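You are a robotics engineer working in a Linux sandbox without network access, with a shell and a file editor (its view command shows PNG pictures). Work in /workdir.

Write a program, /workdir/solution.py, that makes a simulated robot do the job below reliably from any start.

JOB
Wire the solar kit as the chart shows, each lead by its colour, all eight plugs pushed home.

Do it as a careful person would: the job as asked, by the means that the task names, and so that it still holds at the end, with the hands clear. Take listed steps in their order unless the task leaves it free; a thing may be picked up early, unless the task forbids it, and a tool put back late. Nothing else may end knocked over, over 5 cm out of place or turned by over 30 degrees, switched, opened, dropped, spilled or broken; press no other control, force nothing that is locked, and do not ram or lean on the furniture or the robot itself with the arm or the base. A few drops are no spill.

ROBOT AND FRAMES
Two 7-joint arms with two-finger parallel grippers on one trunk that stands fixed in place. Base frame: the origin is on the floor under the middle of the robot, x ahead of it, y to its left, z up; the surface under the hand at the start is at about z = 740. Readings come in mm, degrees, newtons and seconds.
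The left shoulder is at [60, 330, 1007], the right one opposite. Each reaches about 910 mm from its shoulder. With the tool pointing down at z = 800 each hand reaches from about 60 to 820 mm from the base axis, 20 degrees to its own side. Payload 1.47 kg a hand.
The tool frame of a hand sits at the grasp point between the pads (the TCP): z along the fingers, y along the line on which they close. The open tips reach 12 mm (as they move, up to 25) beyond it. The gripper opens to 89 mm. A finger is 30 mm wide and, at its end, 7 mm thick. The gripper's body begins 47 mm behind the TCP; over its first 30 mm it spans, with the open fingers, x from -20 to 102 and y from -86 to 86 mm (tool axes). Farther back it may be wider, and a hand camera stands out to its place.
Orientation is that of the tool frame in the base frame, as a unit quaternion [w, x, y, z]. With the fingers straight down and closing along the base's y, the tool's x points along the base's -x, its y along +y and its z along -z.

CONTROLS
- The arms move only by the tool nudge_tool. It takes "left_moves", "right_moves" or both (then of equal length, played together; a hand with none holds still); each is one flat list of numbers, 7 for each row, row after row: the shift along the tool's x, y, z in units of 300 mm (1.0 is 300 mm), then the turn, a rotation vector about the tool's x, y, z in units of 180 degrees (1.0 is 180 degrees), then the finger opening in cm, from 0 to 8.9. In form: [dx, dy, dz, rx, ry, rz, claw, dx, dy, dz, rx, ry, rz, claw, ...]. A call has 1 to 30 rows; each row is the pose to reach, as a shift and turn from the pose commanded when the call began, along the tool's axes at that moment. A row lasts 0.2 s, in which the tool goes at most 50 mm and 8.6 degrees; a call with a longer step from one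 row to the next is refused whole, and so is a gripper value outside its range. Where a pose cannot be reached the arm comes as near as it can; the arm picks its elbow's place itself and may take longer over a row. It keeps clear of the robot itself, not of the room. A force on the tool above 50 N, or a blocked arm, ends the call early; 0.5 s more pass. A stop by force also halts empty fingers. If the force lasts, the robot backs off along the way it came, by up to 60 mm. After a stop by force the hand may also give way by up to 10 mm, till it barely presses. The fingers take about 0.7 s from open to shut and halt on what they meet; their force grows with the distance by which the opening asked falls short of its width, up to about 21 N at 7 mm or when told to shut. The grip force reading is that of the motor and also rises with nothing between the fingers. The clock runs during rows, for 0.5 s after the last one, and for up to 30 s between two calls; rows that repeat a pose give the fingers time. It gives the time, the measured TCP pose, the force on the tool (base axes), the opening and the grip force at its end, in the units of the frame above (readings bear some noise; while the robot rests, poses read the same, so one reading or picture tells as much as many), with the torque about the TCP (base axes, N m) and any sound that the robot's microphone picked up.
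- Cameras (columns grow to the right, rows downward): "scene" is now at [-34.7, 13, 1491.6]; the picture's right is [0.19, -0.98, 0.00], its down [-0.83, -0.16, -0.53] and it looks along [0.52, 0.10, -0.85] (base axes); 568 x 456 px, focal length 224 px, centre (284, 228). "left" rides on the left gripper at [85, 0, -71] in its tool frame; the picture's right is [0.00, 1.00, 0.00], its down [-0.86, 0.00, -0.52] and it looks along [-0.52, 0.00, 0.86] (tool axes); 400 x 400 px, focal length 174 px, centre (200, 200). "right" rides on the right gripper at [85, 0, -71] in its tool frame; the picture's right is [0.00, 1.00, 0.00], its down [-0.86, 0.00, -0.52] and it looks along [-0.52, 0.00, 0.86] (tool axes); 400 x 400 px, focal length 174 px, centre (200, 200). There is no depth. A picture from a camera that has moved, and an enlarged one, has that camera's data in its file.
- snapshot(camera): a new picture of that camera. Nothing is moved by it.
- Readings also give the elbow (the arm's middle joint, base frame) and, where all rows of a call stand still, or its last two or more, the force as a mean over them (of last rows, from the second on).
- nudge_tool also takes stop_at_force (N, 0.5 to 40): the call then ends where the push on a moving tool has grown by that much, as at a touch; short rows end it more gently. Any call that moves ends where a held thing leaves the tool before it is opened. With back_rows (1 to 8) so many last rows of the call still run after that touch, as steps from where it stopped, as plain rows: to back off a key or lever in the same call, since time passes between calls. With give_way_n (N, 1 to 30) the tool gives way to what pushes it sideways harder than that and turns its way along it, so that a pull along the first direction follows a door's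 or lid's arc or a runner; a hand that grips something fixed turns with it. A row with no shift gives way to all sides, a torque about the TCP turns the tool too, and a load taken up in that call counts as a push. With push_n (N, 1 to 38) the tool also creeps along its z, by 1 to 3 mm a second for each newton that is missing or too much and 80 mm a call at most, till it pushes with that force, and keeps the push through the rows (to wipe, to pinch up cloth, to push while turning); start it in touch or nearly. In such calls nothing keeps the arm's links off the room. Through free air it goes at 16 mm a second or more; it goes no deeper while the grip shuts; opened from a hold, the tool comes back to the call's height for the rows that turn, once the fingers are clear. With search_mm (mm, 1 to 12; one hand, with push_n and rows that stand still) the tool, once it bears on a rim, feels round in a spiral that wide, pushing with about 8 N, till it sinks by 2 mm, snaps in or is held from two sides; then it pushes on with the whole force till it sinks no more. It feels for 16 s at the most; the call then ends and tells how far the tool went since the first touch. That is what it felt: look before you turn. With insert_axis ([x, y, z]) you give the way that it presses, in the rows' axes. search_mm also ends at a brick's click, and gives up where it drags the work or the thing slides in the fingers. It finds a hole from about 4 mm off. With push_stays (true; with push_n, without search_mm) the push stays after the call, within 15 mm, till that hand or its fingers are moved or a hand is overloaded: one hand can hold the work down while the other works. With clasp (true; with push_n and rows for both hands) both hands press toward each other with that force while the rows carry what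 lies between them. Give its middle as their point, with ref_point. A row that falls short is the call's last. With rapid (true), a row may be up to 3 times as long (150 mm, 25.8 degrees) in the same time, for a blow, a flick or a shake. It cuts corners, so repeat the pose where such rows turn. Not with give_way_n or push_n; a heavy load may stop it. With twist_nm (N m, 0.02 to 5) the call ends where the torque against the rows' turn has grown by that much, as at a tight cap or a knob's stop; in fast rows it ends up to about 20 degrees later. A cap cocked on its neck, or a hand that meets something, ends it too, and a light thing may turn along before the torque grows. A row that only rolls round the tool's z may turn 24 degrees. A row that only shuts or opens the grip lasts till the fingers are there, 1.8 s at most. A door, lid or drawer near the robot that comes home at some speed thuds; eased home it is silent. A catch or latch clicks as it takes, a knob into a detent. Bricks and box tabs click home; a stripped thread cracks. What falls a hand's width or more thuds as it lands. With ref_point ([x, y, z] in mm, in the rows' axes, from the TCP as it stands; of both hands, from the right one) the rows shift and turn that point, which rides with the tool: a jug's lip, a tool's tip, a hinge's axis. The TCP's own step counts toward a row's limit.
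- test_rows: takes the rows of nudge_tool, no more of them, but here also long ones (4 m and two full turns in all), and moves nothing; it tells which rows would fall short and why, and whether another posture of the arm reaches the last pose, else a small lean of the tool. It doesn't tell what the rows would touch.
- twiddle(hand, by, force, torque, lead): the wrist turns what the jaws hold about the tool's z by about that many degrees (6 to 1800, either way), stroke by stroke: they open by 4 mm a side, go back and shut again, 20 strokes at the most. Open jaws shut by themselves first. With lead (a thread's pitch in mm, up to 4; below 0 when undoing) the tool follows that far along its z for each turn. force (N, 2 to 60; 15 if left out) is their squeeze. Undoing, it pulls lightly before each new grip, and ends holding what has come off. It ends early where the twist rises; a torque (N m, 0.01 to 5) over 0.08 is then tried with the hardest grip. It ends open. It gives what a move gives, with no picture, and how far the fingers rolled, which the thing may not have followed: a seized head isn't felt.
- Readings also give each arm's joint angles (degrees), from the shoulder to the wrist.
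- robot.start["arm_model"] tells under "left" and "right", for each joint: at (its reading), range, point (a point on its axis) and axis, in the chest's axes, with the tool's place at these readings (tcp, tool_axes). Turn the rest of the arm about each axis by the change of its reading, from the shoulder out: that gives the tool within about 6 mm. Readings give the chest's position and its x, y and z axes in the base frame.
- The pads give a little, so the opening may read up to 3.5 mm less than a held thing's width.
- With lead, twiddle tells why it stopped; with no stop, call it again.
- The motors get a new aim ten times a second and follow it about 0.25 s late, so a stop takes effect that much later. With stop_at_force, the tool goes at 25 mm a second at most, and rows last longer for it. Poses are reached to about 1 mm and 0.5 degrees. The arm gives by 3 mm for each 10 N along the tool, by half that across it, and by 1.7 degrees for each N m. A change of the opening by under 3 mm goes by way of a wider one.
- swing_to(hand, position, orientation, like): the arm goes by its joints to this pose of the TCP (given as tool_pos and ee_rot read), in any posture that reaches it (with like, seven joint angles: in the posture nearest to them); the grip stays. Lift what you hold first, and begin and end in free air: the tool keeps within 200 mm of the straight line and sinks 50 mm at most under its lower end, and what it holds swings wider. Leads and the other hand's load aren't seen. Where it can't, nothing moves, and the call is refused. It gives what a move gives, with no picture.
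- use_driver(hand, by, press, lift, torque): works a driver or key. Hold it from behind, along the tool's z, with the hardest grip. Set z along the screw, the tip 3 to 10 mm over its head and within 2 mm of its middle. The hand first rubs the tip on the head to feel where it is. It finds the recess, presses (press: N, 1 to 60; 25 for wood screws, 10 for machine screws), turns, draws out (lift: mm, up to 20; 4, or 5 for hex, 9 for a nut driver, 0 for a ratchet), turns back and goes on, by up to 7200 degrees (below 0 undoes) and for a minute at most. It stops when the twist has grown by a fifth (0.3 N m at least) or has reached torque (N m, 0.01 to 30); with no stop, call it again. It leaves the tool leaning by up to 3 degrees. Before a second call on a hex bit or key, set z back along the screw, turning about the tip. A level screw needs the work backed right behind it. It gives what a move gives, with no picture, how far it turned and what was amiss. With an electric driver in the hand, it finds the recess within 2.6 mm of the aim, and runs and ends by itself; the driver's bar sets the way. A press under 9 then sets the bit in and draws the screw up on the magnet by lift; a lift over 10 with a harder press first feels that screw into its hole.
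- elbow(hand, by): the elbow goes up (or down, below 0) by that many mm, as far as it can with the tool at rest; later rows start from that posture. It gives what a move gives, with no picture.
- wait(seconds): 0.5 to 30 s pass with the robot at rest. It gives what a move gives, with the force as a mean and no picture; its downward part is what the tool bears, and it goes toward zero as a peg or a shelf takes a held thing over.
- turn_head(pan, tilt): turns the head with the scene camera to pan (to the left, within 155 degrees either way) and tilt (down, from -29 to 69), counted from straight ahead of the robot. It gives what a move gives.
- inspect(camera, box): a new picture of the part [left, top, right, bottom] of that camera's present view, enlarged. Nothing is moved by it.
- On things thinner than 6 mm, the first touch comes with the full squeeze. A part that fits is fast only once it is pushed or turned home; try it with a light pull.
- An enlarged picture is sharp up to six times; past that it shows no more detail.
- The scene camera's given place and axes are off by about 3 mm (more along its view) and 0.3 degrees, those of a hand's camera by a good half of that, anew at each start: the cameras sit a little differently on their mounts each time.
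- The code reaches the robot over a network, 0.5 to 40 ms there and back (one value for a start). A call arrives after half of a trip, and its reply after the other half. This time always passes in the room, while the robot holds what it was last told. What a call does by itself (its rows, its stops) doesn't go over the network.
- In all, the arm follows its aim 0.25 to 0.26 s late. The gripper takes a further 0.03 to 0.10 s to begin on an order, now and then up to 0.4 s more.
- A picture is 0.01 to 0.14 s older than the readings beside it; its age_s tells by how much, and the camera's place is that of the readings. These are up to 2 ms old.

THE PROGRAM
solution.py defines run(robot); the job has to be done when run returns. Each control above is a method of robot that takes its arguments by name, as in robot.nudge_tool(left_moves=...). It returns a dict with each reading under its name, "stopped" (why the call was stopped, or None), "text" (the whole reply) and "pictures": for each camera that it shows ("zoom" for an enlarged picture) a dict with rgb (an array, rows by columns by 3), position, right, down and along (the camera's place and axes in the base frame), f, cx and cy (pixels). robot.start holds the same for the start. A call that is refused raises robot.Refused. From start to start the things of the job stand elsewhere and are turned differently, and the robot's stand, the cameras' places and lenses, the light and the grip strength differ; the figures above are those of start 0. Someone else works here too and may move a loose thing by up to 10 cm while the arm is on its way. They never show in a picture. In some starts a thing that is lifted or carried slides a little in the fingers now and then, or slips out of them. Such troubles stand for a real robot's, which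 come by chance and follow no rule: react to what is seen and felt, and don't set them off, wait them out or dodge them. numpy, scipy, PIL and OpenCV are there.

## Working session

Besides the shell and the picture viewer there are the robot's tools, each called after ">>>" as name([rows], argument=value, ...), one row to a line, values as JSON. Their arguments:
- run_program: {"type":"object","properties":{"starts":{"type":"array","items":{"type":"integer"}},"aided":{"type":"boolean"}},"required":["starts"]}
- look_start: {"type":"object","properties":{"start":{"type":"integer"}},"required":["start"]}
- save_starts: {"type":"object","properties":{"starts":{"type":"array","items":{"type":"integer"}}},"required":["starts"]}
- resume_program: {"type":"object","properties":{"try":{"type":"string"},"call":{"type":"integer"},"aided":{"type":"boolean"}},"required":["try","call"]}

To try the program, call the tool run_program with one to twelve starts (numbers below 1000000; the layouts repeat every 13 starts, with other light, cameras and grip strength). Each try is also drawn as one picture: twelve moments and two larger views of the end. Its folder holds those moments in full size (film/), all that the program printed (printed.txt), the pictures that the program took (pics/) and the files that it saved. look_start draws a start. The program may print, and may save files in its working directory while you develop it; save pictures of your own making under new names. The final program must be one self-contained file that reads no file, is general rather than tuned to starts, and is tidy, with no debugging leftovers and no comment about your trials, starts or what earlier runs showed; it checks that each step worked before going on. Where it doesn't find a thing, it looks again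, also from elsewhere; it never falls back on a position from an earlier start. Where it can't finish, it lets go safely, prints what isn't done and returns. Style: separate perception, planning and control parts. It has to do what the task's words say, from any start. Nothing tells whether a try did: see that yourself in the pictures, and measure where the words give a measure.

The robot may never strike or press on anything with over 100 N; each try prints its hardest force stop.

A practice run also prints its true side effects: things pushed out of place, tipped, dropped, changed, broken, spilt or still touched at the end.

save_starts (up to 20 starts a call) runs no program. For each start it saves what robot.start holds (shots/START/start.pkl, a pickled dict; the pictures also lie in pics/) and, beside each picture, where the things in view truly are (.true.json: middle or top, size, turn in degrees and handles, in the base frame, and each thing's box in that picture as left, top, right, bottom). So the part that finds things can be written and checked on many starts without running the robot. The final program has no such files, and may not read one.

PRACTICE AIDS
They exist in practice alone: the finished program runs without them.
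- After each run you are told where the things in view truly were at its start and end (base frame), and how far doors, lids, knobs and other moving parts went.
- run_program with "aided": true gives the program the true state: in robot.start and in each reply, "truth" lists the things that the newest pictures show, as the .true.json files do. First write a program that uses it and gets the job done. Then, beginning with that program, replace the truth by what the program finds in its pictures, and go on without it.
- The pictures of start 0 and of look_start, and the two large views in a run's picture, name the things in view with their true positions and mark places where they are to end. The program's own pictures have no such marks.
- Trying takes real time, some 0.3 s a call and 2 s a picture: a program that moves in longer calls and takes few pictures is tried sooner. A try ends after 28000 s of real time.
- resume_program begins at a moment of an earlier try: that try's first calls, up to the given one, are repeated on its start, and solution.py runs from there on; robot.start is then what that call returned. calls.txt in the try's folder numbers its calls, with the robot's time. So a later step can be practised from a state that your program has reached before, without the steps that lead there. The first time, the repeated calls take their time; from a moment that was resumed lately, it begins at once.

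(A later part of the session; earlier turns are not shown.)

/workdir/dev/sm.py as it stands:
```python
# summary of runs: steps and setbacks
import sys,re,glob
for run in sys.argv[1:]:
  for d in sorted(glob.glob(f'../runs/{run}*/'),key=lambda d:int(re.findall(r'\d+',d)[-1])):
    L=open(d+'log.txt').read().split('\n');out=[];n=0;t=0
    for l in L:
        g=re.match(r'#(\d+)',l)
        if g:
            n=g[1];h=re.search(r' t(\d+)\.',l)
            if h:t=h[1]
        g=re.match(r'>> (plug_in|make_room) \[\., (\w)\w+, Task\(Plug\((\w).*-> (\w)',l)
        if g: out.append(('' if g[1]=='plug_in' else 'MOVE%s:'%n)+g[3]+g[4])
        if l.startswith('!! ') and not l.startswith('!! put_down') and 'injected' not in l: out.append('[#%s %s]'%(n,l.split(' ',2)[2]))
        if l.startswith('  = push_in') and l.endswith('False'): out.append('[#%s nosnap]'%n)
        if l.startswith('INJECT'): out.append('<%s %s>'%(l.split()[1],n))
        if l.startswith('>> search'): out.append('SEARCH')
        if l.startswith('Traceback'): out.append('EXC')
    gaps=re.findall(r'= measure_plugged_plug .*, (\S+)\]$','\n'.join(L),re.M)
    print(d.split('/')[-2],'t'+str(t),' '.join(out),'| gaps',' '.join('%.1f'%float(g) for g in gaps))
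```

>>> run_program(starts=[435383,611040,903281,49546,793524,424494,88484,193032,633642,799393,420275,648920])

```text
start 435383: the program ran to its end; ended at 447 s after 367 calls; force stops 0; side effects: none; picture: runs/014_start435383/film.png
truly, at the start (base frame, mm): red lead middle [266.0, 344.0, 742.0]; red plug middle [397.0, 364.0, 746.0], turned -103.0 degrees; red plug middle [374.0, 267.0, 746.0], turned -103.0 degrees; white lead middle [345.0, 42.0, 742.0]; white plug middle [427.0, 60.0, 746.0], turned -66.0 degrees; white plug middle [468.0, -31.0, 746.0], turned -66.0 degrees; blue lead middle [247.0, 101.0, 742.0]; blue plug middle [379.0, 110.0, 746.0], turned -109.0 degrees; blue plug middle [347.0, 15.0, 746.0], turned -109.0 degrees; orange lead middle [304.0, -126.0, 742.0]; orange plug middle [433.0, -156.0, 746.0], turned -125.0 degrees; orange plug middle [375.0, -238.0, 746.0], turned -125.0 degrees
truly, at the end (base frame, mm): red lead middle [407.0, 243.0, 761.0]; red plug middle [524.0, 330.0, 782.0], turned -90.0 degrees; red plug middle [524.0, 160.0, 782.0], turned -91.0 degrees; white lead middle [430.0, -5.0, 763.0]; white plug middle [524.0, 110.0, 782.0], turned -91.0 degrees; white plug middle [524.0, -160.0, 782.0], turned -91.0 degrees; blue lead middle [425.0, -83.0, 764.0]; blue plug middle [524.0, 60.0, 782.0], turned -91.0 degrees; blue plug middle [524.0, -230.0, 782.0], turned -90.0 degrees; orange lead middle [405.0, -44.0, 758.0]; orange plug middle [523.0, 10.0, 782.0], turned -90.0 degrees; orange plug middle [524.0, -90.0, 782.0], turned -91.0 degrees; lantern cell middle [333.0, -530.0, 769.0], turned -90.0 degrees; lantern cell middle [333.0, -575.0, 769.0], turned -90.0 degrees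; lamp tower middle [463.0, -540.0, 760.0], turned -90.0 degrees; lantern cell middle [333.0, -620.0, 769.0], turned -90.0 degrees
Setback: there is no room for the hand at the blue plug.
All eight plugs are home.
clock 446.8

start 611040: the program ran to its end; ended at 485 s after 386 calls; force stops 0; side effects: none; picture: runs/014_start611040/film.png
truly, at the start (base frame, mm): red lead middle [418.0, 349.0, 743.0]; red plug middle [519.0, 437.0, 746.0], turned -69.0 degrees; red plug middle [547.0, 347.0, 746.0], turned -70.0 degrees; white lead middle [466.0, 269.0, 743.0]; white plug middle [598.0, 280.0, 746.0], turned -108.0 degrees; white plug middle [568.0, 184.0, 746.0], turned -108.0 degrees; blue lead middle [452.0, -17.0, 742.0]; blue plug middle [576.0, 27.0, 746.0], turned -92.0 degrees; blue plug middle [572.0, -72.0, 746.0], turned -92.0 degrees; orange lead middle [378.0, -79.0, 743.0]; orange plug middle [498.0, -23.0, 746.0], turned -87.0 degrees; orange plug middle [503.0, -122.0, 746.0], turned -87.0 degrees
truly, at the end (base frame, mm): red lead middle [507.0, 291.0, 760.0]; red plug middle [624.0, 380.0, 782.0], turned -90.0 degrees; red plug middle [624.0, 210.0, 782.0], turned -91.0 degrees; white lead middle [520.0, 26.0, 763.0]; white plug middle [624.0, 160.0, 782.0], turned -90.0 degrees; white plug middle [624.0, -110.0, 782.0], turned -91.0 degrees; blue lead middle [525.0, -35.0, 762.0]; blue plug middle [624.0, 110.0, 782.0], turned -90.0 degrees; blue plug middle [624.0, -180.0, 782.0], turned -90.0 degrees; orange lead middle [505.0, 13.0, 756.0]; orange plug middle [624.0, 60.0, 781.0], turned -89.0 degrees; orange plug middle [624.0, -40.0, 782.0], turned -90.0 degrees; lantern cell middle [433.0,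 -480.0, 769.0], turned -90.0 degrees; lantern cell middle [433.0, -525.0, 769.0], turned -90.0 degrees; lantern cell middle [433.0, -570.0, 769.0], turned -90.0 degrees; lamp tower middle [563.0, -490.0, 760.0], turned -90.0 degrees
Setback: the right hand stopped: out of reach.
Setback: there is no room for the hand at the white plug.
Setback: there is no room for the hand at the white plug.
All eight plugs are home.
clock 484.6

start 903281: the program ran to its end; ended at 813 s after 708 calls; force stops 0; side effects: none; picture: runs/014_start903281/film.png
truly, at the start (base frame, mm): red lead middle [374.0, 370.0, 742.0]; red plug middle [501.0, 409.0, 746.0], turned -95.0 degrees; red plug middle [492.0, 309.0, 746.0], turned -95.0 degrees; white lead middle [280.0, 59.0, 742.0]; white plug middle [411.0, 81.0, 746.0], turned -103.0 degrees; white plug middle [388.0, -17.0, 746.0], turned -103.0 degrees; blue lead middle [279.0, 108.0, 743.0]; blue plug middle [409.0, 131.0, 746.0], turned -102.0 degrees; blue plug middle [388.0, 33.0, 746.0], turned -103.0 degrees; orange lead middle [263.0, -103.0, 742.0]; orange plug middle [395.0, -118.0, 746.0], turned -119.0 degrees; orange plug middle [346.0, -206.0, 746.0], turned -119.0 degrees
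truly, at the end (base frame, mm): red lead middle [407.0, 242.0, 760.0]; red plug middle [524.0, 330.0, 782.0], turned -90.0 degrees; red plug middle [524.0, 160.0, 782.0], turned -90.0 degrees; white lead middle [422.0, -24.0, 757.0]; white plug middle [523.0, 110.0, 781.0], turned -89.0 degrees; white plug middle [524.0, -160.0, 782.0], turned -91.0 degrees; blue lead middle [426.0, -84.0, 762.0]; blue plug middle [524.0, 60.0, 782.0], turned -90.0 degrees; blue plug middle [524.0, -230.0, 782.0], turned -90.0 degrees; orange lead middle [404.0, -48.0, 758.0]; orange plug middle [524.0, 10.0, 781.0], turned -90.0 degrees; orange plug middle [524.0, -90.0, 782.0], turned -90.0 degrees; lantern cell middle [333.0, -530.0, 769.0], turned -90.0 degrees; lantern cell middle [333.0, -575.0, 769.0], turned -90.0 degrees; lamp tower middle [463.0, -540.0, 760.0], turned -90.0 degrees; lantern cell middle [333.0, -620.0, 769.0], turned -90.0 degrees
pose now lies on the row's line, as far along as the tool got.
Setback: the right hand stopped: stopped in row 2 (right hand): the force on the tool changed by as much as was asked; the commanded pose now lies on the row's line, as far along as the tool got.
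Setback: the left hand stopped: stopped in row 2 (left hand): the force on the tool changed by as much as was asked; the commanded pose now lies on the row's line, as far along as the tool got.
Setback: the right hand stopped: stopped in row 2 (right hand): the force on the tool changed by as much as was asked; the commanded pose now lies on the row's line, as far along as the tool got.
Setback: the left hand stopped: stopped in row 2 (left hand): the force on the tool changed by as much as was asked; the commanded pose now lies on the row's line, as far along as the tool got.
Setback: the right hand stopped: stopped in row 2 (right hand): the force on the tool changed by as much as was asked; the commanded pose now lies on the row's line, as far along as the tool got.
Setback: the left hand stopped: stopped in row 2 (left hand): the force on the tool changed by as much as was asked; the commanded pose now lies on the row's line, as far along as the tool got.
Setback: the right hand stopped: stopped in row 2 (right hand): the force on the tool changed by as much as was asked; the commanded pose now lies on the row's line, as far along as the tool got.
Setback: the left hand stopped: stopped in row 2 (left hand): the force on the tool changed by as much as was asked; the commanded pose now lies on the row's line, as far along as the tool got.
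Setback: the right hand stopped: stopped in row 2 (right hand): the force on the tool changed by as much as was asked; the commanded pose now lies on the row's line, as far along as the tool got.
Setback: there is no room for the hand at the blue plug.
Setback: the left hand stopped: stopped in row 2 (left hand): the force on the tool changed by as much as was asked; the commanded pose now lies on the row's line, as far along as the tool got.
Setback: the right hand stopped: stopped in row 2 (right hand): the force on the tool changed by as much as was asked; the commanded pose now lies on the row's line, as far along as the tool got.
Setback: the right hand stopped: stopped in row 3 (right hand): the force on the tool changed by as much as was asked; the commanded pose now lies on the row's line, as far along as the tool got.
All eight plugs are home.
clock 813.0

start 49546: the program ran to its end; ended at 435 s after 360 calls; force stops 0; side effects: none; picture: runs/014_start49546/film.png
truly, at the start (base frame, mm): red lead middle [283.0, 289.0, 742.0]; red plug middle [387.0, 371.0, 746.0], turned -74.0 degrees; red plug middle [415.0, 275.0, 746.0], turned -74.0 degrees; white lead middle [283.0, 37.0, 743.0]; white plug middle [413.0, 69.0, 746.0], turned -91.0 degrees; white plug middle [395.0, -30.0, 746.0], turned -97.0 degrees; blue lead middle [283.0, 50.0, 744.0]; blue plug middle [404.0, 117.0, 746.0], turned -83.0 degrees; blue plug middle [402.0, 22.0, 746.0], turned -82.0 degrees; orange lead middle [279.0, -290.0, 742.0]; orange plug middle [349.0, -178.0, 746.0], turned -54.0 degrees; orange plug middle [408.0, -260.0, 746.0], turned -54.0 degrees
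truly, at the end (base frame, mm): red lead middle [407.0, 242.0, 760.0]; red plug middle [523.0, 330.0, 783.0], turned -89.0 degrees; red plug middle [524.0, 160.0, 782.0], turned -90.0 degrees; white lead middle [421.0, -26.0, 760.0]; white plug middle [524.0, 110.0, 782.0], turned -90.0 degrees; white plug middle [524.0, -160.0, 782.0], turned -90.0 degrees; blue lead middle [426.0, -86.0, 760.0]; blue plug middle [524.0, 60.0, 782.0], turned -90.0 degrees; blue plug middle [524.0, -230.0, 782.0], turned -90.0 degrees; orange lead middle [404.0, -33.0, 761.0]; orange plug middle [523.0, 10.0, 783.0], turned -90.0 degrees; orange plug middle [524.0, -90.0, 782.0], turned -90.0 degrees; lantern cell middle [333.0, -530.0, 769.0], turned -90.0 degrees; lantern cell middle [333.0, -575.0, 769.0], turned -90.0 degrees; lamp tower middle [463.0, -540.0, 760.0], turned -90.0 degrees; lantern cell middle [333.0, -620.0, 769.0], turned -90.0 degrees
Setback: the left hand stopped: stopped in row 11 (left hand): the force on the tool changed by as much as was asked; the commanded pose now lies on the row's line, as far along as the tool got.
All eight plugs are home.
clock 434.8

start 793524: the program ran to its end; ended at 462 s after 369 calls; force stops 0; side effects: none; picture: runs/014_start793524/film.png
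truly, at the start (base frame, mm): red lead middle [316.0, 223.0, 742.0]; red plug middle [453.0, 228.0, 746.0], turned -110.0 degrees; red plug middle [404.0, 122.0, 746.0], turned -111.0 degrees; white lead middle [363.0, 114.0, 743.0]; white plug middle [488.0, 160.0, 746.0], turned -93.0 degrees; white plug middle [484.0, 60.0, 746.0], turned -91.0 degrees; blue lead middle [275.0, 4.0, 743.0]; blue plug middle [339.0, 119.0, 746.0], turned -46.0 degrees; blue plug middle [401.0, 43.0, 746.0], turned -52.0 degrees; orange lead middle [331.0, -176.0, 742.0]; orange plug middle [450.0, -119.0, 746.0], turned -87.0 degrees; orange plug middle [456.0, -219.0, 746.0], turned -87.0 degrees
truly, at the end (base frame, mm): red lead middle [407.0, 248.0, 760.0]; red plug middle [524.0, 330.0, 782.0], turned -90.0 degrees; red plug middle [524.0, 160.0, 782.0], turned -90.0 degrees; white lead middle [420.0, -23.0, 762.0]; white plug middle [524.0, 110.0, 782.0], turned -90.0 degrees; white plug middle [524.0, -160.0, 782.0], turned -90.0 degrees; blue lead middle [427.0, -86.0, 765.0]; blue plug middle [523.0, 60.0, 783.0], turned -89.0 degrees; blue plug middle [524.0, -230.0, 782.0], turned -90.0 degrees; orange lead middle [406.0, -45.0, 757.0]; orange plug middle [524.0, 10.0, 782.0], turned -90.0 degrees; orange plug middle [524.0, -90.0, 782.0], turned -90.0 degrees; lantern cell middle [333.0, -530.0, 769.0], turned -90.0 degrees; lantern cell middle [333.0, -575.0, 769.0], turned -90.0 degrees; lamp tower middle [463.0, -540.0, 760.0], turned -90.0 degrees; lantern cell middle [333.0, -620.0, 769.0], turned -90.0 degrees
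Setback: something is under the fingers.
All eight plugs are home.
clock 462.4

start 424494: the program ran to its end; ended at 424 s after 352 calls; force stops 0; side effects: none; picture: runs/014_start424494/film.png
truly, at the start (base frame, mm): red lead middle [365.0, 356.0, 742.0]; red plug middle [481.0, 419.0, 746.0], turned -84.0 degrees; red plug middle [492.0, 320.0, 746.0], turned -84.0 degrees; white lead middle [358.0, 186.0, 742.0]; white plug middle [490.0, 187.0, 746.0], turned -112.0 degrees; white plug middle [453.0, 94.0, 746.0], turned -112.0 degrees; blue lead middle [330.0, -36.0, 742.0]; blue plug middle [448.0, 24.0, 746.0], turned -85.0 degrees; blue plug middle [457.0, -76.0, 746.0], turned -85.0 degrees; orange lead middle [287.0, -175.0, 742.0]; orange plug middle [418.0, -154.0, 746.0], turned -103.0 degrees; orange plug middle [395.0, -252.0, 746.0], turned -103.0 degrees
truly, at the end (base frame, mm): red lead middle [406.0, 242.0, 761.0]; red plug middle [523.0, 330.0, 782.0], turned -90.0 degrees; red plug middle [523.0, 160.0, 783.0], turned -90.0 degrees; white lead middle [420.0, -25.0, 764.0]; white plug middle [523.0, 110.0, 782.0], turned -90.0 degrees; white plug middle [524.0, -160.0, 782.0], turned -90.0 degrees; blue lead middle [426.0, -84.0, 759.0]; blue plug middle [523.0, 60.0, 782.0], turned -90.0 degrees; blue plug middle [524.0, -230.0, 782.0], turned -90.0 degrees; orange lead middle [405.0, -33.0, 758.0]; orange plug middle [524.0, 10.0, 782.0], turned -90.0 degrees; orange plug middle [524.0, -90.0, 782.0], turned -90.0 degrees; lantern cell middle [333.0, -530.0, 769.0], turned -90.0 degrees; lantern cell middle [333.0, -575.0, 769.0], turned -90.0 degrees; lamp tower middle [463.0, -540.0, 760.0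], turned -90.0 degrees; lantern cell middle [333.0, -620.0, 769.0], turned -90.0 degrees
All eight plugs are home.
clock 423.8

start 88484: the program ran to its end; ended at 430 s after 348 calls; force stops 0; side effects: none; picture: runs/014_start88484/film.png
truly, at the start (base frame, mm): red lead middle [335.0, 267.0, 743.0]; red plug middle [468.0, 301.0, 746.0], turned -93.0 degrees; red plug middle [445.0, 200.0, 746.0], turned -96.0 degrees; white lead middle [302.0, 180.0, 742.0]; white plug middle [414.0, 253.0, 746.0], turned -80.0 degrees; white plug middle [432.0, 154.0, 746.0], turned -80.0 degrees; blue lead middle [266.0, 24.0, 742.0]; blue plug middle [390.0, 72.0, 746.0], turned -91.0 degrees; blue plug middle [388.0, -28.0, 746.0], turned -91.0 degrees; orange lead middle [274.0, -153.0, 742.0]; orange plug middle [401.0, -117.0, 746.0], turned -96.0 degrees; orange plug middle [390.0, -216.0, 746.0], turned -96.0 degrees
truly, at the end (base frame, mm): red lead middle [408.0, 302.0, 760.0]; red plug middle [524.0, 380.0, 782.0], turned -89.0 degrees; red plug middle [524.0, 210.0, 782.0], turned -90.0 degrees; white lead middle [420.0, 29.0, 763.0]; white plug middle [524.0, 160.0, 782.0], turned -90.0 degrees; white plug middle [524.0, -110.0, 782.0], turned -90.0 degrees; blue lead middle [426.0, -35.0, 759.0]; blue plug middle [524.0, 110.0, 782.0], turned -90.0 degrees; blue plug middle [524.0, -180.0, 782.0], turned -90.0 degrees; orange lead middle [404.0, 15.0, 758.0]; orange plug middle [524.0, 60.0, 782.0], turned -90.0 degrees; orange plug middle [524.0, -40.0, 782.0], turned -90.0 degrees; lantern cell middle [333.0, -480.0, 769.0], turned -90.0 degrees; lantern cell middle [333.0, -525.0, 769.0], turned -90.0 degrees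; lantern cell middle [333.0, -570.0, 769.0], turned -90.0 degrees; lamp tower middle [463.0, -490.0, 760.0], turned -90.0 degrees
All eight plugs are home.
clock 430.2

start 193032: the program ran to its end; ended at 546 s after 496 calls; force stops 0; side effects: none; picture: runs/014_start193032/film.png
truly, at the start (base frame, mm): red lead middle [261.0, 261.0, 743.0]; red plug middle [388.0, 315.0, 746.0], turned -88.0 degrees; red plug middle [378.0, 217.0, 746.0], turned -89.0 degrees; white lead middle [348.0, 70.0, 742.0]; white plug middle [429.0, 175.0, 746.0], turned -60.0 degrees; white plug middle [479.0, 88.0, 746.0], turned -60.0 degrees; blue lead middle [274.0, 145.0, 744.0]; blue plug middle [405.0, 124.0, 746.0], turned -120.0 degrees; blue plug middle [353.0, 39.0, 746.0], turned -122.0 degrees; orange lead middle [263.0, -132.0, 742.0]; orange plug middle [378.0, -66.0, 746.0], turned -82.0 degrees; orange plug middle [391.0, -165.0, 746.0], turned -82.0 degrees
truly, at the end (base frame, mm): red lead middle [448.0, 183.0, 770.0]; red plug middle [523.0, 330.0, 782.0], turned -89.0 degrees; red plug middle [523.0, 159.0, 782.0], turned -86.0 degrees; white lead middle [422.0, -26.0, 758.0]; white plug middle [523.0, 110.0, 782.0], turned -88.0 degrees; white plug middle [524.0, -160.0, 782.0], turned -91.0 degrees; blue lead middle [439.0, -62.0, 767.0]; blue plug middle [524.0, 61.0, 782.0], turned -93.0 degrees; blue plug middle [524.0, -230.0, 782.0], turned -91.0 degrees; orange lead middle [405.0, -38.0, 756.0]; orange plug middle [524.0, 10.0, 782.0], turned -90.0 degrees; orange plug middle [524.0, -90.0, 782.0], turned -90.0 degrees; lantern cell middle [333.0, -530.0, 769.0], turned -90.0 degrees; lantern cell middle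 [333.0, -575.0, 769.0], turned -90.0 degrees; lamp tower middle [463.0, -540.0, 760.0], turned -90.0 degrees; lantern cell middle [333.0, -620.0, 769.0], turned -90.0 degrees
Setback: the right hand can't get at the blue plug.
Setback: the left hand can't get at the blue plug.
Setback: the right hand can't get at the blue plug.
Setback: the left hand can't get at the blue plug.
Setback: the right hand can't get at the blue plug.
Setback: the left hand can't get at the blue plug.
Setback: the right hand can't get at the blue plug.
Setback: the left hand can't get at the blue plug.
Setback: the right hand can't get at the blue plug.
Setback: the left hand can't get at the blue plug.
Setback: the left hand stopped: stopped in row 2 (left hand): the force on the tool changed by as much as was asked; the commanded pose now lies on the row's line, as far along as the tool got.
All eight plugs are home.
clock 546.5

start 633642: the program ran to its end; ended at 462 s after 384 calls; force stops 0; side effects: none; picture: runs/014_start633642/film.png
truly, at the start (base frame, mm): red lead middle [314.0, 326.0, 742.0]; red plug middle [426.0, 397.0, 746.0], turned -80.0 degrees; red plug middle [444.0, 298.0, 746.0], turned -80.0 degrees; white lead middle [337.0, 201.0, 742.0]; white plug middle [464.0, 239.0, 746.0], turned -95.0 degrees; white plug middle [454.0, 140.0, 746.0], turned -95.0 degrees; blue lead middle [367.0, 30.0, 742.0]; blue plug middle [492.0, 75.0, 746.0], turned -92.0 degrees; blue plug middle [488.0, -25.0, 746.0], turned -92.0 degrees; orange lead middle [281.0, -275.0, 742.0]; orange plug middle [367.0, -174.0, 746.0], turned -63.0 degrees; orange plug middle [413.0, -264.0, 746.0], turned -63.0 degrees
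truly, at the end (base frame, mm): red lead middle [407.0, 242.0, 761.0]; red plug middle [524.0, 330.0, 782.0], turned -90.0 degrees; red plug middle [524.0, 160.0, 782.0], turned -90.0 degrees; white lead middle [420.0, -23.0, 763.0]; white plug middle [524.0, 110.0, 782.0], turned -90.0 degrees; white plug middle [523.0, -160.0, 782.0], turned -90.0 degrees; blue lead middle [426.0, -84.0, 759.0]; blue plug middle [524.0, 60.0, 782.0], turned -90.0 degrees; blue plug middle [524.0, -230.0, 782.0], turned -90.0 degrees; orange lead middle [404.0, -33.0, 758.0]; orange plug middle [524.0, 10.0, 782.0], turned -90.0 degrees; orange plug middle [524.0, -90.0, 782.0], turned -90.0 degrees; lantern cell middle [333.0, -530.0, 769.0], turned -90.0 degrees; lantern cell middle [333.0, -575.0, 769.0], turned -90.0 degrees; lamp tower middle [463.0, -540.0, 760.0], turned -90.0 degrees; lantern cell middle [333.0, -620.0, 769.0], turned -90.0 degrees
All eight plugs are home.
clock 462.3

start 799393: the program ran to its end; ended at 404 s after 335 calls; force stops 0; side effects: none; picture: runs/014_start799393/film.png
truly, at the start (base frame, mm): red lead middle [277.0, 341.0, 742.0]; red plug middle [407.0, 319.0, 746.0], turned -122.0 degrees; red plug middle [355.0, 234.0, 746.0], turned -122.0 degrees; white lead middle [361.0, 52.0, 742.0]; white plug middle [490.0, 75.0, 746.0], turned -100.0 degrees; white plug middle [471.0, -23.0, 746.0], turned -98.0 degrees; blue lead middle [294.0, 53.0, 743.0]; blue plug middle [380.0, 139.0, 746.0], turned -67.0 degrees; blue plug middle [432.0, 62.0, 746.0], turned -75.0 degrees; orange lead middle [326.0, -198.0, 742.0]; orange plug middle [452.0, -158.0, 746.0], turned -95.0 degrees; orange plug middle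 [444.0, -258.0, 746.0], turned -95.0 degrees
truly, at the end (base frame, mm): red lead middle [407.0, 249.0, 760.0]; red plug middle [524.0, 330.0, 782.0], turned -90.0 degrees; red plug middle [524.0, 160.0, 782.0], turned -90.0 degrees; white lead middle [421.0, -24.0, 760.0]; white plug middle [524.0, 110.0, 782.0], turned -90.0 degrees; white plug middle [524.0, -160.0, 782.0], turned -90.0 degrees; blue lead middle [425.0, -86.0, 764.0]; blue plug middle [523.0, 60.0, 783.0], turned -89.0 degrees; blue plug middle [524.0, -230.0, 782.0], turned -90.0 degrees; orange lead middle [405.0, -47.0, 758.0]; orange plug middle [524.0, 10.0, 782.0], turned -90.0 degrees; orange plug middle [524.0, -90.0, 782.0], turned -90.0 degrees; lantern cell middle [333.0, -530.0, 769.0], turned -90.0 degrees; lantern cell middle [333.0, -575.0, 769.0], turned -90.0 degrees; lamp tower middle [463.0, -540.0, 760.0], turned -90.0 degrees; lantern cell middle [333.0, -620.0, 769.0], turned -90.0 degrees
All eight plugs are home.
clock 403.9

start 420275: the program ran to its end; ended at 412 s after 341 calls; force stops 1, the hardest at 50 N; side effects: none; picture: runs/014_start420275/film.png
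truly, at the start (base frame, mm): red lead middle [247.0, 267.0, 742.0]; red plug middle [377.0, 243.0, 746.0], turned -123.0 degrees; red plug middle [323.0, 159.0, 746.0], turned -123.0 degrees; white lead middle [338.0, -4.0, 743.0]; white plug middle [458.0, 50.0, 746.0], turned -86.0 degrees; white plug middle [464.0, -50.0, 746.0], turned -87.0 degrees; blue lead middle [328.0, -67.0, 742.0]; blue plug middle [446.0, -12.0, 746.0], turned -85.0 degrees; blue plug middle [454.0, -112.0, 746.0], turned -85.0 degrees; orange lead middle [343.0, -199.0, 742.0]; orange plug middle [474.0, -176.0, 746.0], turned -102.0 degrees; orange plug middle [453.0, -274.0, 746.0], turned -102.0 degrees
truly, at the end (base frame, mm): red lead middle [407.0, 249.0, 761.0]; red plug middle [523.0, 330.0, 783.0], turned -90.0 degrees; red plug middle [524.0, 160.0, 782.0], turned -91.0 degrees; white lead middle [421.0, -24.0, 760.0]; white plug middle [524.0, 110.0, 782.0], turned -90.0 degrees; white plug middle [524.0, -160.0, 782.0], turned -90.0 degrees; blue lead middle [426.0, -83.0, 759.0]; blue plug middle [524.0, 60.0, 782.0], turned -90.0 degrees; blue plug middle [524.0, -230.0, 782.0], turned -90.0 degrees; orange lead middle [404.0, -34.0, 760.0]; orange plug middle [524.0, 10.0, 782.0], turned -90.0 degrees; orange plug middle [524.0, -90.0, 782.0], turned -90.0 degrees; lantern cell middle [333.0, -530.0, 769.0], turned -90.0 degrees; lantern cell middle [333.0, -575.0, 769.0], turned -90.0 degrees; lamp tower middle [463.0, -540.0, 760.0], turned -90.0 degrees; lantern cell middle [333.0, -620.0, 769.0], turned -90.0 degrees
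Setback: the left hand stopped: stopped in row 2 (left hand): the force on the tool passed its limit at 50 N (the readings are from after the stop); the commanded pose is now the measured one.
All eight plugs are home.
clock 411.9

start 648920: the program ran to its end; ended at 548 s after 451 calls; force stops 0; side effects: none; picture: runs/014_start648920/film.png
truly, at the start (base frame, mm): red lead middle [275.0, 306.0, 743.0]; red plug middle [407.0, 311.0, 746.0], turned -110.0 degrees; red plug middle [373.0, 217.0, 746.0], turned -110.0 degrees; white lead middle [375.0, 194.0, 742.0]; white plug middle [503.0, 226.0, 746.0], turned -98.0 degrees; white plug middle [489.0, 127.0, 746.0], turned -98.0 degrees; blue lead middle [329.0, -105.0, 743.0]; blue plug middle [400.0, 1.0, 746.0], turned -61.0 degrees; blue plug middle [466.0, -80.0, 746.0], turned -60.0 degrees; orange lead middle [311.0, -139.0, 743.0]; orange plug middle [442.0, -135.0, 746.0], turned -110.0 degrees; orange plug middle [409.0, -229.0, 746.0], turned -110.0 degrees
truly, at the end (base frame, mm): red lead middle [407.0, 249.0, 760.0]; red plug middle [524.0, 330.0, 782.0], turned -90.0 degrees; red plug middle [524.0, 160.0, 782.0], turned -91.0 degrees; white lead middle [426.0, -9.0, 762.0]; white plug middle [524.0, 110.0, 782.0], turned -90.0 degrees; white plug middle [524.0, -160.0, 782.0], turned -91.0 degrees; blue lead middle [426.0, -80.0, 761.0]; blue plug middle [524.0, 60.0, 782.0], turned -89.0 degrees; blue plug middle [524.0, -230.0, 782.0], turned -91.0 degrees; orange lead middle [407.0, -63.0, 760.0]; orange plug middle [524.0, 10.0, 782.0], turned -90.0 degrees; orange plug middle [524.0, -90.0, 782.0], turned -90.0 degrees; lantern cell middle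 [333.0, -530.0, 769.0], turned -90.0 degrees; lantern cell middle [333.0, -575.0, 769.0], turned -90.0 degrees; lamp tower middle [463.0, -540.0, 760.0], turned -90.0 degrees; lantern cell middle [333.0, -620.0, 769.0], turned -90.0 degrees
Setback: there is no room for the hand at the orange plug.
Setback: the left hand stopped: stopped in row 10 (left hand): the force on the tool changed by as much as was asked; the commanded pose now lies on the row's line, as far along as the tool got.
All eight plugs are home.
clock 548.0
```

```bash
cd /workdir/dev; python sm.py 014 | sed 's/stopped: stopped in row \([0-9]*\) ([a-z ]*): the force on the tool changed[^]]*/touch r\1/g' | cut -c1-1200; grep -n "50 N" ../runs/014_start420275/log.txt | cut -c1-200; grep -c pop ../runs/014*/log.txt
```

```text
014_start49546 t433 bC wB MOVE96:b2 [#104 the left hand touch r11] b2 w1 o3 oA rS rP | gaps 0.1 -0.2 -0.5 -0.4 -0.2 -0.3 0.2 -0.1
014_start88484 t429 b2 o3 bC oA wB w1 rP MOVE278:rS rS | gaps 0.1 -0.1 -0.3 -0.3 -0.2 -0.2 0.0 -0.3
014_start193032 t545 o3 oA wB w1 rP rS MOVE253:bC bC MOVE307:b2 [#309 the right hand can't get at the blue plug] MOVE314:b2 [#316 the left hand can't get at the blue plug] MOVE321:b2 [#323 the right hand can't get at the blue plug] MOVE328:b2 [#330 the left hand can't get at the blue plug] MOVE335:b2 [#337 the right hand can't get at the blue plug] MOVE342:b2 [#344 the left hand can't get at the blue plug] MOVE349:b2 [#351 the right hand can't get at the blue plug] MOVE356:b2 [#358 the left hand can't get at the blue plug] MOVE363:b2 [#365 the right hand can't get at the blue plug] MOVE370:b2 [#372 the left hand can't get at the blue plug] MOVE377:b2 [#414 the left hand touch r2] b2 [#476 nosnap] | gaps 0.4 1.2 0.6 -0.0 -0.1 -0.2 -0.4 -0.1 -0.2
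014_start420275 t410 w1 b2 o3 bC wB oA rS [#247 the left hand stopped: stopped in row 2 (left hand): the force on the tool passed its limit at 50 N (the readings are from after the stop); the commanded pose is now the measured one] rP rS | gaps 0.1 -0.1 -0.3 -0.4 -0.3 -0.3 0.1 -0.2
014_start424494 t422 b2 o3 bC oA wB MOVE206:w1 w1 rS rP | gaps 0.6 0.7 -0.1 0.2 -0.2 -0.3 0.0 -0.2
014_start435383 t445 o3 oA wB w1 bC [#177 there is no room for the hand at the blue plug] rS rP b2 MOVE300:bC bC | gaps 0.0 -0.1 -0.4 -0.3 -0.1 -0.2 0.1 -0.4
014_start611040 t483 o3 bC oA b2 wB [#178 the right hand stopped: out of reach] rS rP wB w1 [#301 there is no room for the hand at the white plug] w1 [#311 there is no room for the hand at the white plug] MOVE316:w1 w1 | gaps 0.1 -0.0 -0.3 -0.4 0.1 -0.2 0.2 0.1
014_start633642 t461 b2 bC [#87 nosnap] o3 [#147 nosnap] oA wB w1 rS rP | gaps 1.7 -0.3 1.2 -0.3 0.0 -0.1 -0.2 -0.3 -0.2 -0.3 0.7 -0.3
014_start648920 t546 b2 bC o3 [#102 there is no room for the hand at the orange plug] rP wB MOVE186:w1 w1 MOVE235:rS rS MOVE292:o3 MOVE309:o3 [#318 the left hand touch r10] MOVE325:o3 o3 oA [#444 nosnap] | gaps 0.0 -0.2 -0.4 -0.3 -0.2 -0.2 0.1 1.5 -0.2
014_start793524 t461 o3 oA w1 wB rP rS MOVE234:bC [#240 something is under the fingers] MOVE245:bC MOVE260:bC bC b2 | gaps 0.0 -0.2 -0.4 -0.3 -0.2 -0.4 -0.0 -0.2
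014_start799393 t402 o3 oA w1 bC wB b2 rP rS | gaps -0.1 -0.3 -0.5 -0.5 -0.3 -0.3 0.1 -0.3
014_start903281 t811 o3 oA w1 wB b2 rS rP MOVE285:bC [#294 the left hand touch r2] MOVE300:bC [#310 the right hand touch r2] MOVE316:bC [#324 the left hand touch r2] MOVE331:bC [#339 the right hand touch r2] MOVE346:bC [#355 the left hand touch r2] MOVE362:bC [#372 the right hand touch r2] MOVE379:bC [#389 the left hand touch r2] MOVE395:bC [#403 the right hand touch r2] MOVE409:bC [#417 the left hand touch r2] MOVE423:bC [#431 the right hand touch r2] MOVE438:bC [#447 the left hand touch r2] MOVE453:bC [#461 the right hand touch r2] MOVE467:bC [#475 the left hand touch r2] MOVE481:bC [#489 the right hand touch r2] MOVE495:bC [#503 the left hand touch r2] MOVE509:bC [#517 the right hand touch r2] MOVE524:bC [#534 the left hand touch r2] MOVE540:bC [#548 the right hand touch r2] bC [#562 there is no room for the hand at the blue plug] MOVE568:bC [#578 the left hand touch r2] MOVE584:bC [#592 the right hand touch r2] MOVE599:bC [#608 the right hand touch r3] bC [#669 nosnap] [#692 nosnap] | gaps 0.2 0.2 1.0 0.3 1.9 -0.2 0.2 -0.1 0.2 -0.2
384:#247 nudge l t297.9 n2 [313.7 164.3 768.4] F [ 0.  -0.4 -0.5] w 12.1 28.2 J [  76   -7  -61  168  -70    2 -128] stopped in row 2 (left hand): the force on the tool passed its limit at 50 N (the r
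385:!! plug_in the left hand stopped: stopped in row 2 (left hand): the force on the tool passed its limit at 50 N (the readings are from after the stop); the commanded pose is now the measured one
386:#248 nudge l t299.1 n2 [314.5 163.9 768.3] F [ 0.1 -0.8  0.3] w 21.7 0.0 J [  76   -7  -61  168  -70    1 -128]  ['stops so far: 1, the hardest at 50 N']
387:#249 nudge l t301.6 n10 [ 332.6  430.  1019.1] F [-0.3  0.4 -0.5] w 21.7 0.2 J [  50  -62  -44  138  -38   95 -158]  ['stops so far: 1, the hardest at 50 N']
396:#254 nudge l t304.5 n8 [484.4 379.8 862.1] F [ 0.  -0.1  0. ] w 21.7 0.0 J [  74  -46  -82  144  -67   47 -141]  ['stops so far: 1, the hardest at 50 N']
399:#256 nudge l t306.3 n6 [483.1 280.  863.4] F [ 0.6 -0.6  0. ] w 21.7 0.0 J [  87  -40  -80  144  -65   45 -127]  ['stops so far: 1, the hardest at 50 N']
402:#258 nudge l t308.6 n8 [339.7 199.4 832.5] F [ 0.2 -0.4 -0.4] w 21.7 0.1 J [  77  -51  -67  167  -71   44 -138]  ['stops so far: 1, the hardest at 50 N']
408:#260 nudge l t310.6 n6 [371.1 247.3 788.8] F [-0.2  0.4 -0.4] w 21.7 0.1 J [  80  -47  -87  163  -83   36 -147]  ['stops so far: 1, the hardest at 50 N']
417:#262 nudge l t312.6 n1 [369.5 248.2 771.2] F [-0.1 -0.2 -0.6] w 21.7 0.0 J [  84  -45  -93  162  -89   33 -144]  ['stops so far: 1, the hardest at 50 N']
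418:#263 nudge l t313.6 n2 [368.5 247.7 768.7] F [-0.3 -0.3  0.2] w 21.7 0.0 J [  84  -45  -94  162  -90   33 -143]  ['stops so far: 1, the hardest at 50 N']
419:#264 nudge l t314.7 n2 [368.5 247.7 768.6] F [ 0.5 -0.3 -0.7] w 12.1 28.1 J [  85  -45  -94  162  -90   33 -143]  ['stops so far: 1, the hardest at 50 N']
420:#265 nudge l t324.2 n13 [483.3 327.1 813.6] F [ 0.4  0.5 -0.7] w 12.1 28.0 J [  89  -39  -94  145  -73   37 -129]  ['stops so far: 1, the hardest at 50 N']
424:#267 nudge l t325.7 n4 [502.1 329.1 804.4] F [-0.2 -0.3 -0.3] w 12.1 28.0 J [  96  -40 -100  141  -73   38 -129]  ['stops so far: 1, the hardest at 50 N']
425:#268 nudge l t326.6 n2 [501.  330.  804.6] F [-0.6  0.   0.1] w 12.1 27.8 J [  95  -40  -99  141  -74   38 -129]  ['stops so far: 1, the hardest at 50 N']
426:#269 nudge l t327.5 n2 [502.3 329.1 805.4] F [-0.3 -0.1 -0.4] w 12.1 27.6 J [  96  -40  -99  141  -73   38 -129]  ['stops so far: 1, the hardest at 50 N']
427:#270 nudge l t328.5 n2 [503.2 329.1 805.4] F [-1.   0.2  0.5] w 12.1 27.6 J [  96  -40 -100  141  -73   38 -129]  ['stops so far: 1, the hardest at 50 N']
428:#271 nudge l t329.4 n2 [504.7 330.  804.8] F [ 0.2  1.1 -0.9] w 12.1 28.2 J [  96  -40 -100  140  -73   38 -129]  ['stops so far: 1, the hardest at 50 N']
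429:#272 nudge l t330.4 n2 [506.2 330.1 805.2] F [-2.7  2.2  1.5] w 12.1 28.0 J [  97  -40 -100  140  -73   38 -129]  ['stops so far: 1, the hardest at 50 N']
430:#273 nudge l t331.3 n2 [507.3 330.1 805. ] F [-4.6  2.1  0.9] w 12.1 28.2 J [  97  -40 -100  140  -73   38 -129]  ['stops so far: 1, the hardest at 50 N']
431:#274 nudge l t332.2 n2 [507.5 330.1 805.1] F [-4.   1.9  0.1] w 12.1 27.9 J [  97  -40 -100  140  -73   39 -130]  ['stops so far: 1, the hardest at 50 N']
432:#275 nudge l t333.2 n2 [509.  330.1 805.2] F [-5.7  4.   0.7] w 12.1 28.1 J [  97  -40 -100  139  -72   39 -130]  ['stops so far: 1, the hardest at 50 N']
433:#276 nudge l t334.1 n2 [509.5 330.  805.1] F [-9.3  2.7  1.7] w 12.1 28.5 J [  98  -41 -100  139  -72   39 -130]  ['stops so far: 1, the hardest at 50 N']
434:#277 nudge l t335.0 n2 [510.2 330.2 805.2] F [-9.5  2.5 -0.2] w 12.1 28.1 J [  98  -41 -100  139  -72   39 -130]  ['stops so far: 1, the hardest at 50 N']
435:#278 nudge l t336.0 n2 [510.5 330.2 805.2] F [-10.1   3.3   0.6] w 12.1 28.1 J [  98  -41 -101  139  -72   40 -130]  ['stops so far: 1, the hardest at 50 N']
436:#279 nudge l t336.9 n2 [512.9 330.1 805.8] F [-8.   0.8 -2.6] w 12.1 27.4 J [  98  -41 -101  138  -72   40 -131]  ['stops so far: 1, the hardest at 50 N']
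437:#280 nudge l t337.9 n2 [514.4 330.2 805.6] F [-9.6  0.6 -0.5] w 12.1 27.9 J [  98  -41 -101  138  -72   40 -131]  ['heard: snap', 'stops so far: 1, the hardest at 50 N']
438:#281 nudge l t338.8 n2 [514.5 330.2 805.6] F [-13.4   1.5   0. ] w 12.1 27.7 J [  99  -41 -101  138  -72   40 -131]  ['stops so far: 1, the hardest at 50 N']
440:#282 nudge l t339.9 n3 [514.5 330.  805.5] F [-6.2  2.4  1.8] w 12.1 27.9 J [  99  -41 -101  138  -72   40 -130]  ['stops so far: 1, the hardest at 50 N']
441:#283 nudge l t341.5 n2 [514.5 330.  805.5] F [-0.1  0.1 -0.2] w 21.6 0.1 J [  99  -41 -101  138  -72   40 -130]  ['stops so far: 1, the hardest at 50 N']
442:#284 nudge l t343.6 n8 [ 330.9  432.  1019. ] F [-0.9  0.3  1.4] w 21.6 0.0 J [  50  -64  -44  138  -39   95 -158]  ['stops so far: 1, the hardest at 50 N']
451:#289 nudge l t347.3 n12 [274.4 126.5 833.4] F [-0.4 -0.6 -0.6] w 21.6 0.0 J [  81  -41  -52  172  -58   33 -144]  ['stops so far: 1, the hardest at 50 N']
457:#291 nudge l t349.3 n6 [320.1 163.3 788.6] F [-0.3 -0.3  0.3] w 21.6 0.2 J [  85  -25  -74  168  -66   15 -155]  ['stops so far: 1, the hardest at 50 N']
466:#293 nudge l t351.2 n1 [316.4 166.4 770.9] F [-0.3  0.1 -0.3] w 21.6 0.0 J [  90  -13  -79  168  -68    4 -151]  ['stops so far: 1, the hardest at 50 N']
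467:#294 nudge l t352.2 n2 [316.8 166.7 769.1] F [-0.5 -0.3  0.7] w 21.6 0.1 J [  91  -12  -81  168  -68    2 -152]  ['stops so far: 1, the hardest at 50 N']
468:#295 nudge l t353.1 n2 [317.  165.5 768.9] F [-0.3 -0.4  0.2] w 21.6 0.1 J [  92  -12  -81  168  -67    2 -152]  ['stops so far: 1, the hardest at 50 N']
469:#296 nudge l t354.3 n2 [317.  165.5 768.9] F [0.2 0.7 0.5] w 11.9 28.1 J [  92  -12  -81  168  -67    2 -152]  ['stops so far: 1, the hardest at 50 N']
470:#297 nudge l t364.8 n14 [484.3 158.8 815.2] F [-0.7  0.4  0. ] w 11.9 27.5 J [ 141  -14 -121  141  -47   23 -120]  ['stops so far: 1, the hardest at 50 N']
474:#299 nudge l t366.3 n4 [503.1 159.1 805. ] F [ 0.  -0.7  0.1] w 11.9 28.3 J [ 145  -19 -126  137  -53   25 -117]  ['stops so far: 1, the hardest at 50 N']
475:#300 nudge l t367.2 n2 [501.7 161.2 804.9] F [0.  0.4 0.5] w 11.9 28.0 J [ 145  -19 -126  137  -53   24 -117]  ['stops so far: 1, the hardest at 50 N']
476:#301 nudge l t368.2 n2 [503.4 160.8 805. ] F [-0.7  0.5  0.5] w 11.9 27.6 J [ 145  -19 -126  137  -53   24 -117]  ['stops so far: 1, the hardest at 50 N']
477:#302 nudge l t369.1 n2 [504.5 160.8 804.9] F [ 0.2 -0.8 -0.3] w 11.9 28.1 J [ 145  -19 -126  137  -53   25 -117]  ['stops so far: 1, the hardest at 50 N']
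478:#303 nudge l t370.1 n2 [505.9 160.7 804.8] F [-0.9 -0.3 -0.7] w 11.9 28.2 J [ 145  -20 -126  136  -53   25 -117]  ['stops so far: 1, the hardest at 50 N']
479:#304 nudge l t371.0 n2 [507.2 160.8 804.7] F [-3.4  0.1  2. ] w 11.9 28.1 J [ 145  -20 -126  136  -54   25 -117]  ['stops so far: 1, the hardest at 50 N']
480:#305 nudge l t371.9 n2 [507.6 160.7 804.8] F [-3.8  0.1  0.9] w 11.6 27.5 J [ 145  -20 -126  136  -54   25 -118]  ['stops so far: 1, the hardest at 50 N']
481:#306 nudge l t372.9 n2 [508.9 160.6 804.7] F [-5.1  0.3  2.5] w 11.6 27.6 J [ 145  -20 -126  136  -54   26 -118]  ['stops so far: 1, the hardest at 50 N']
482:#307 nudge l t373.8 n2 [509.4 160.6 804.6] F [-6.8  0.3  3.1] w 11.6 28.4 J [ 145  -21 -126  135  -54   26 -118]  ['stops so far: 1, the hardest at 50 N']
483:#308 nudge l t374.8 n2 [509.9 160.5 804.5] F [-8.9  1.2  0.8] w 11.6 27.7 J [ 145  -21 -126  135  -53   26 -118]  ['stops so far: 1, the hardest at 50 N']
484:#309 nudge l t375.7 n2 [510.3 160.5 804.5] F [-9.3 -0.1  1.9] w 11.6 28.0 J [ 145  -21 -126  135  -53   26 -118]  ['stops so far: 1, the hardest at 50 N']
485:#310 nudge l t376.6 n2 [512.4 160.6 804.7] F [-7.6 -0.3 -0.5] w 11.6 27.4 J [ 145  -21 -126  134  -53   26 -118]  ['stops so far: 1, the hardest at 50 N']
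486:#311 nudge l t377.6 n2 [514.2 160.5 804.6] F [-7.4 -1.3  0.1] w 11.6 27.8 J [ 145  -22 -126  134  -53   27 -118]  ['heard: snap', 'stops so far: 1, the hardest at 50 N']
487:#312 nudge l t378.5 n2 [514.7 160.4 804.7] F [-9.4  0.6  1.1] w 11.6 27.9 J [ 145  -22 -126  134  -53   27 -118]  ['stops so far: 1, the hardest at 50 N']
488:#313 nudge l t379.4 n2 [514.9 160.7 804.6] F [-10.3  -0.9  -0.9] w 11.6 27.8 J [ 145  -22 -126  134  -53   27 -119]  ['stops so far: 1, the hardest at 50 N']
489:#314 nudge l t380.4 n2 [515.  160.7 804.7] F [-12.4  -0.6  -2.7] w 11.6 28.0 J [ 145  -22 -126  134  -53   27 -119]  ['stops so far: 1, the hardest at 50 N']
490:#315 nudge l t381.3 n2 [515.  160.7 804.7] F [-13.3   0.   -1.2] w 11.6 28.5 J [ 145  -22 -126  134  -53   28 -119]  ['stops so far: 1, the hardest at 50 N']
492:#316 nudge l t382.7 n4 [515.1 160.5 804.7] F [-4.9  2.1  1.9] w 11.6 27.6 J [ 145  -22 -125  133  -53   28 -119]  ['stops so far: 1, the hardest at 50 N']
493:#317 nudge l t384.2 n2 [515.1 160.6 804.7] F [-0.1 -0.3 -0.2] w 21.5 0.0 J [ 145  -22 -125  134  -53   28 -119]  ['stops so far: 1, the hardest at 50 N']
494:#318 nudge l t386.9 n10 [ 332.9  429.  1019.9] F [-0.3  0.  -1.3] w 21.5 0.1 J [  49  -62  -44  138  -38   94 -159]  ['stops so far: 1, the hardest at 50 N']
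501:#322 nudge l t389.8 n10 [482.2 330.2 841. ] F [-0.9 -0.2 -0.3] w 21.5 0.1 J [  82  -37  -86  146  -66   38 -134]  ['stops so far: 1, the hardest at 50 N']
506:#324 nudge l t392.1 n8 [482.5 158.9 841.9] F [ 0.3  0.1 -0.7] w 21.5 0.0 J [ 118  -28  -95  139  -60   38 -113]  ['stops so far: 1, the hardest at 50 N']
511:#326 nudge l t393.9 n6 [481.5 108.2 840.2] F [ 0.3  1.  -0.6] w 21.5 0.0 J [ 132  -28 -102  134  -60   40 -107]  ['stops so far: 1, the hardest at 50 N']
516:#328 nudge l t395.8 n6 [481.7  57.  838.5] F [0.  0.6 0.7] w 21.5 0.1 J [ 146  -32 -108  128  -62   44 -101]  ['stops so far: 1, the hardest at 50 N']
520:#330 nudge l t398.6 n11 [ 329.7  429.9 1021.8] F [-0.2  0.   0.1] w 21.5 0.0 J [  60  -72  -45  137  -44  103 -151]  ['stops so far: 1, the hardest at 50 N']
522:#331 nudge r t402.2 n15 [479.8   9.7 835.7] F [-0.9  0.6  0.3] w 21.5 0.0 J [  78   21  -37  123    3   28 -139]  ['stops so far: 1, the hardest at 50 N']
527:#333 nudge r t404.2 n7 [480.5 -87.8 836. ] F [-0.1  0.2 -0.6] w 21.5 0.1 J [  77   11  -45  137   -3   22 -144]  ['stops so far: 1, the hardest at 50 N']
532:#335 nudge r t406.0 n6 [ 479.8 -160.6  836.2] F [-0.8 -0.6  0.7] w 21.5 0.1 J [  73    3  -50  144  -11   19 -147]  ['stops so far: 1, the hardest at 50 N']
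537:#337 nudge r t407.9 n6 [ 480.2 -229.3  836.1] F [-0.8  0.3 -0.5] w 21.5 0.1 J [  67   -3  -54  149  -17   18 -152]  ['stops so far: 1, the hardest at 50 N']
541:#339 nudge r t410.0 n7 [ 331.3 -401.3 1018.9] F [ 0.3  0.  -1. ] w 21.5 0.0 J [  42  -56  -38  140  -31   88 -161]  ['stops so far: 1, the hardest at 50 N']
542:#340 swing r t410.9 n0 [ 329.4 -400.  1020.5] F [0.3 0.1 0.4] w 21.5 0.1 J [  53  -63  -42  139  -37   95 -153]  ['stops so far: 1, the hardest at 50 N']
../runs/014_start193032/log.txt:0
../runs/014_start420275/log.txt:0
../runs/014_start424494/log.txt:0
../runs/014_start435383/log.txt:0
../runs/014_start49546/log.txt:0
../runs/014_start611040/log.txt:0
../runs/014_start633642/log.txt:0
../runs/014_start648920/log.txt:0
../runs/014_start793524/log.txt:0
../runs/014_start799393/log.txt:0
../runs/014_start88484/log.txt:0
../runs/014_start903281/log.txt:0
```

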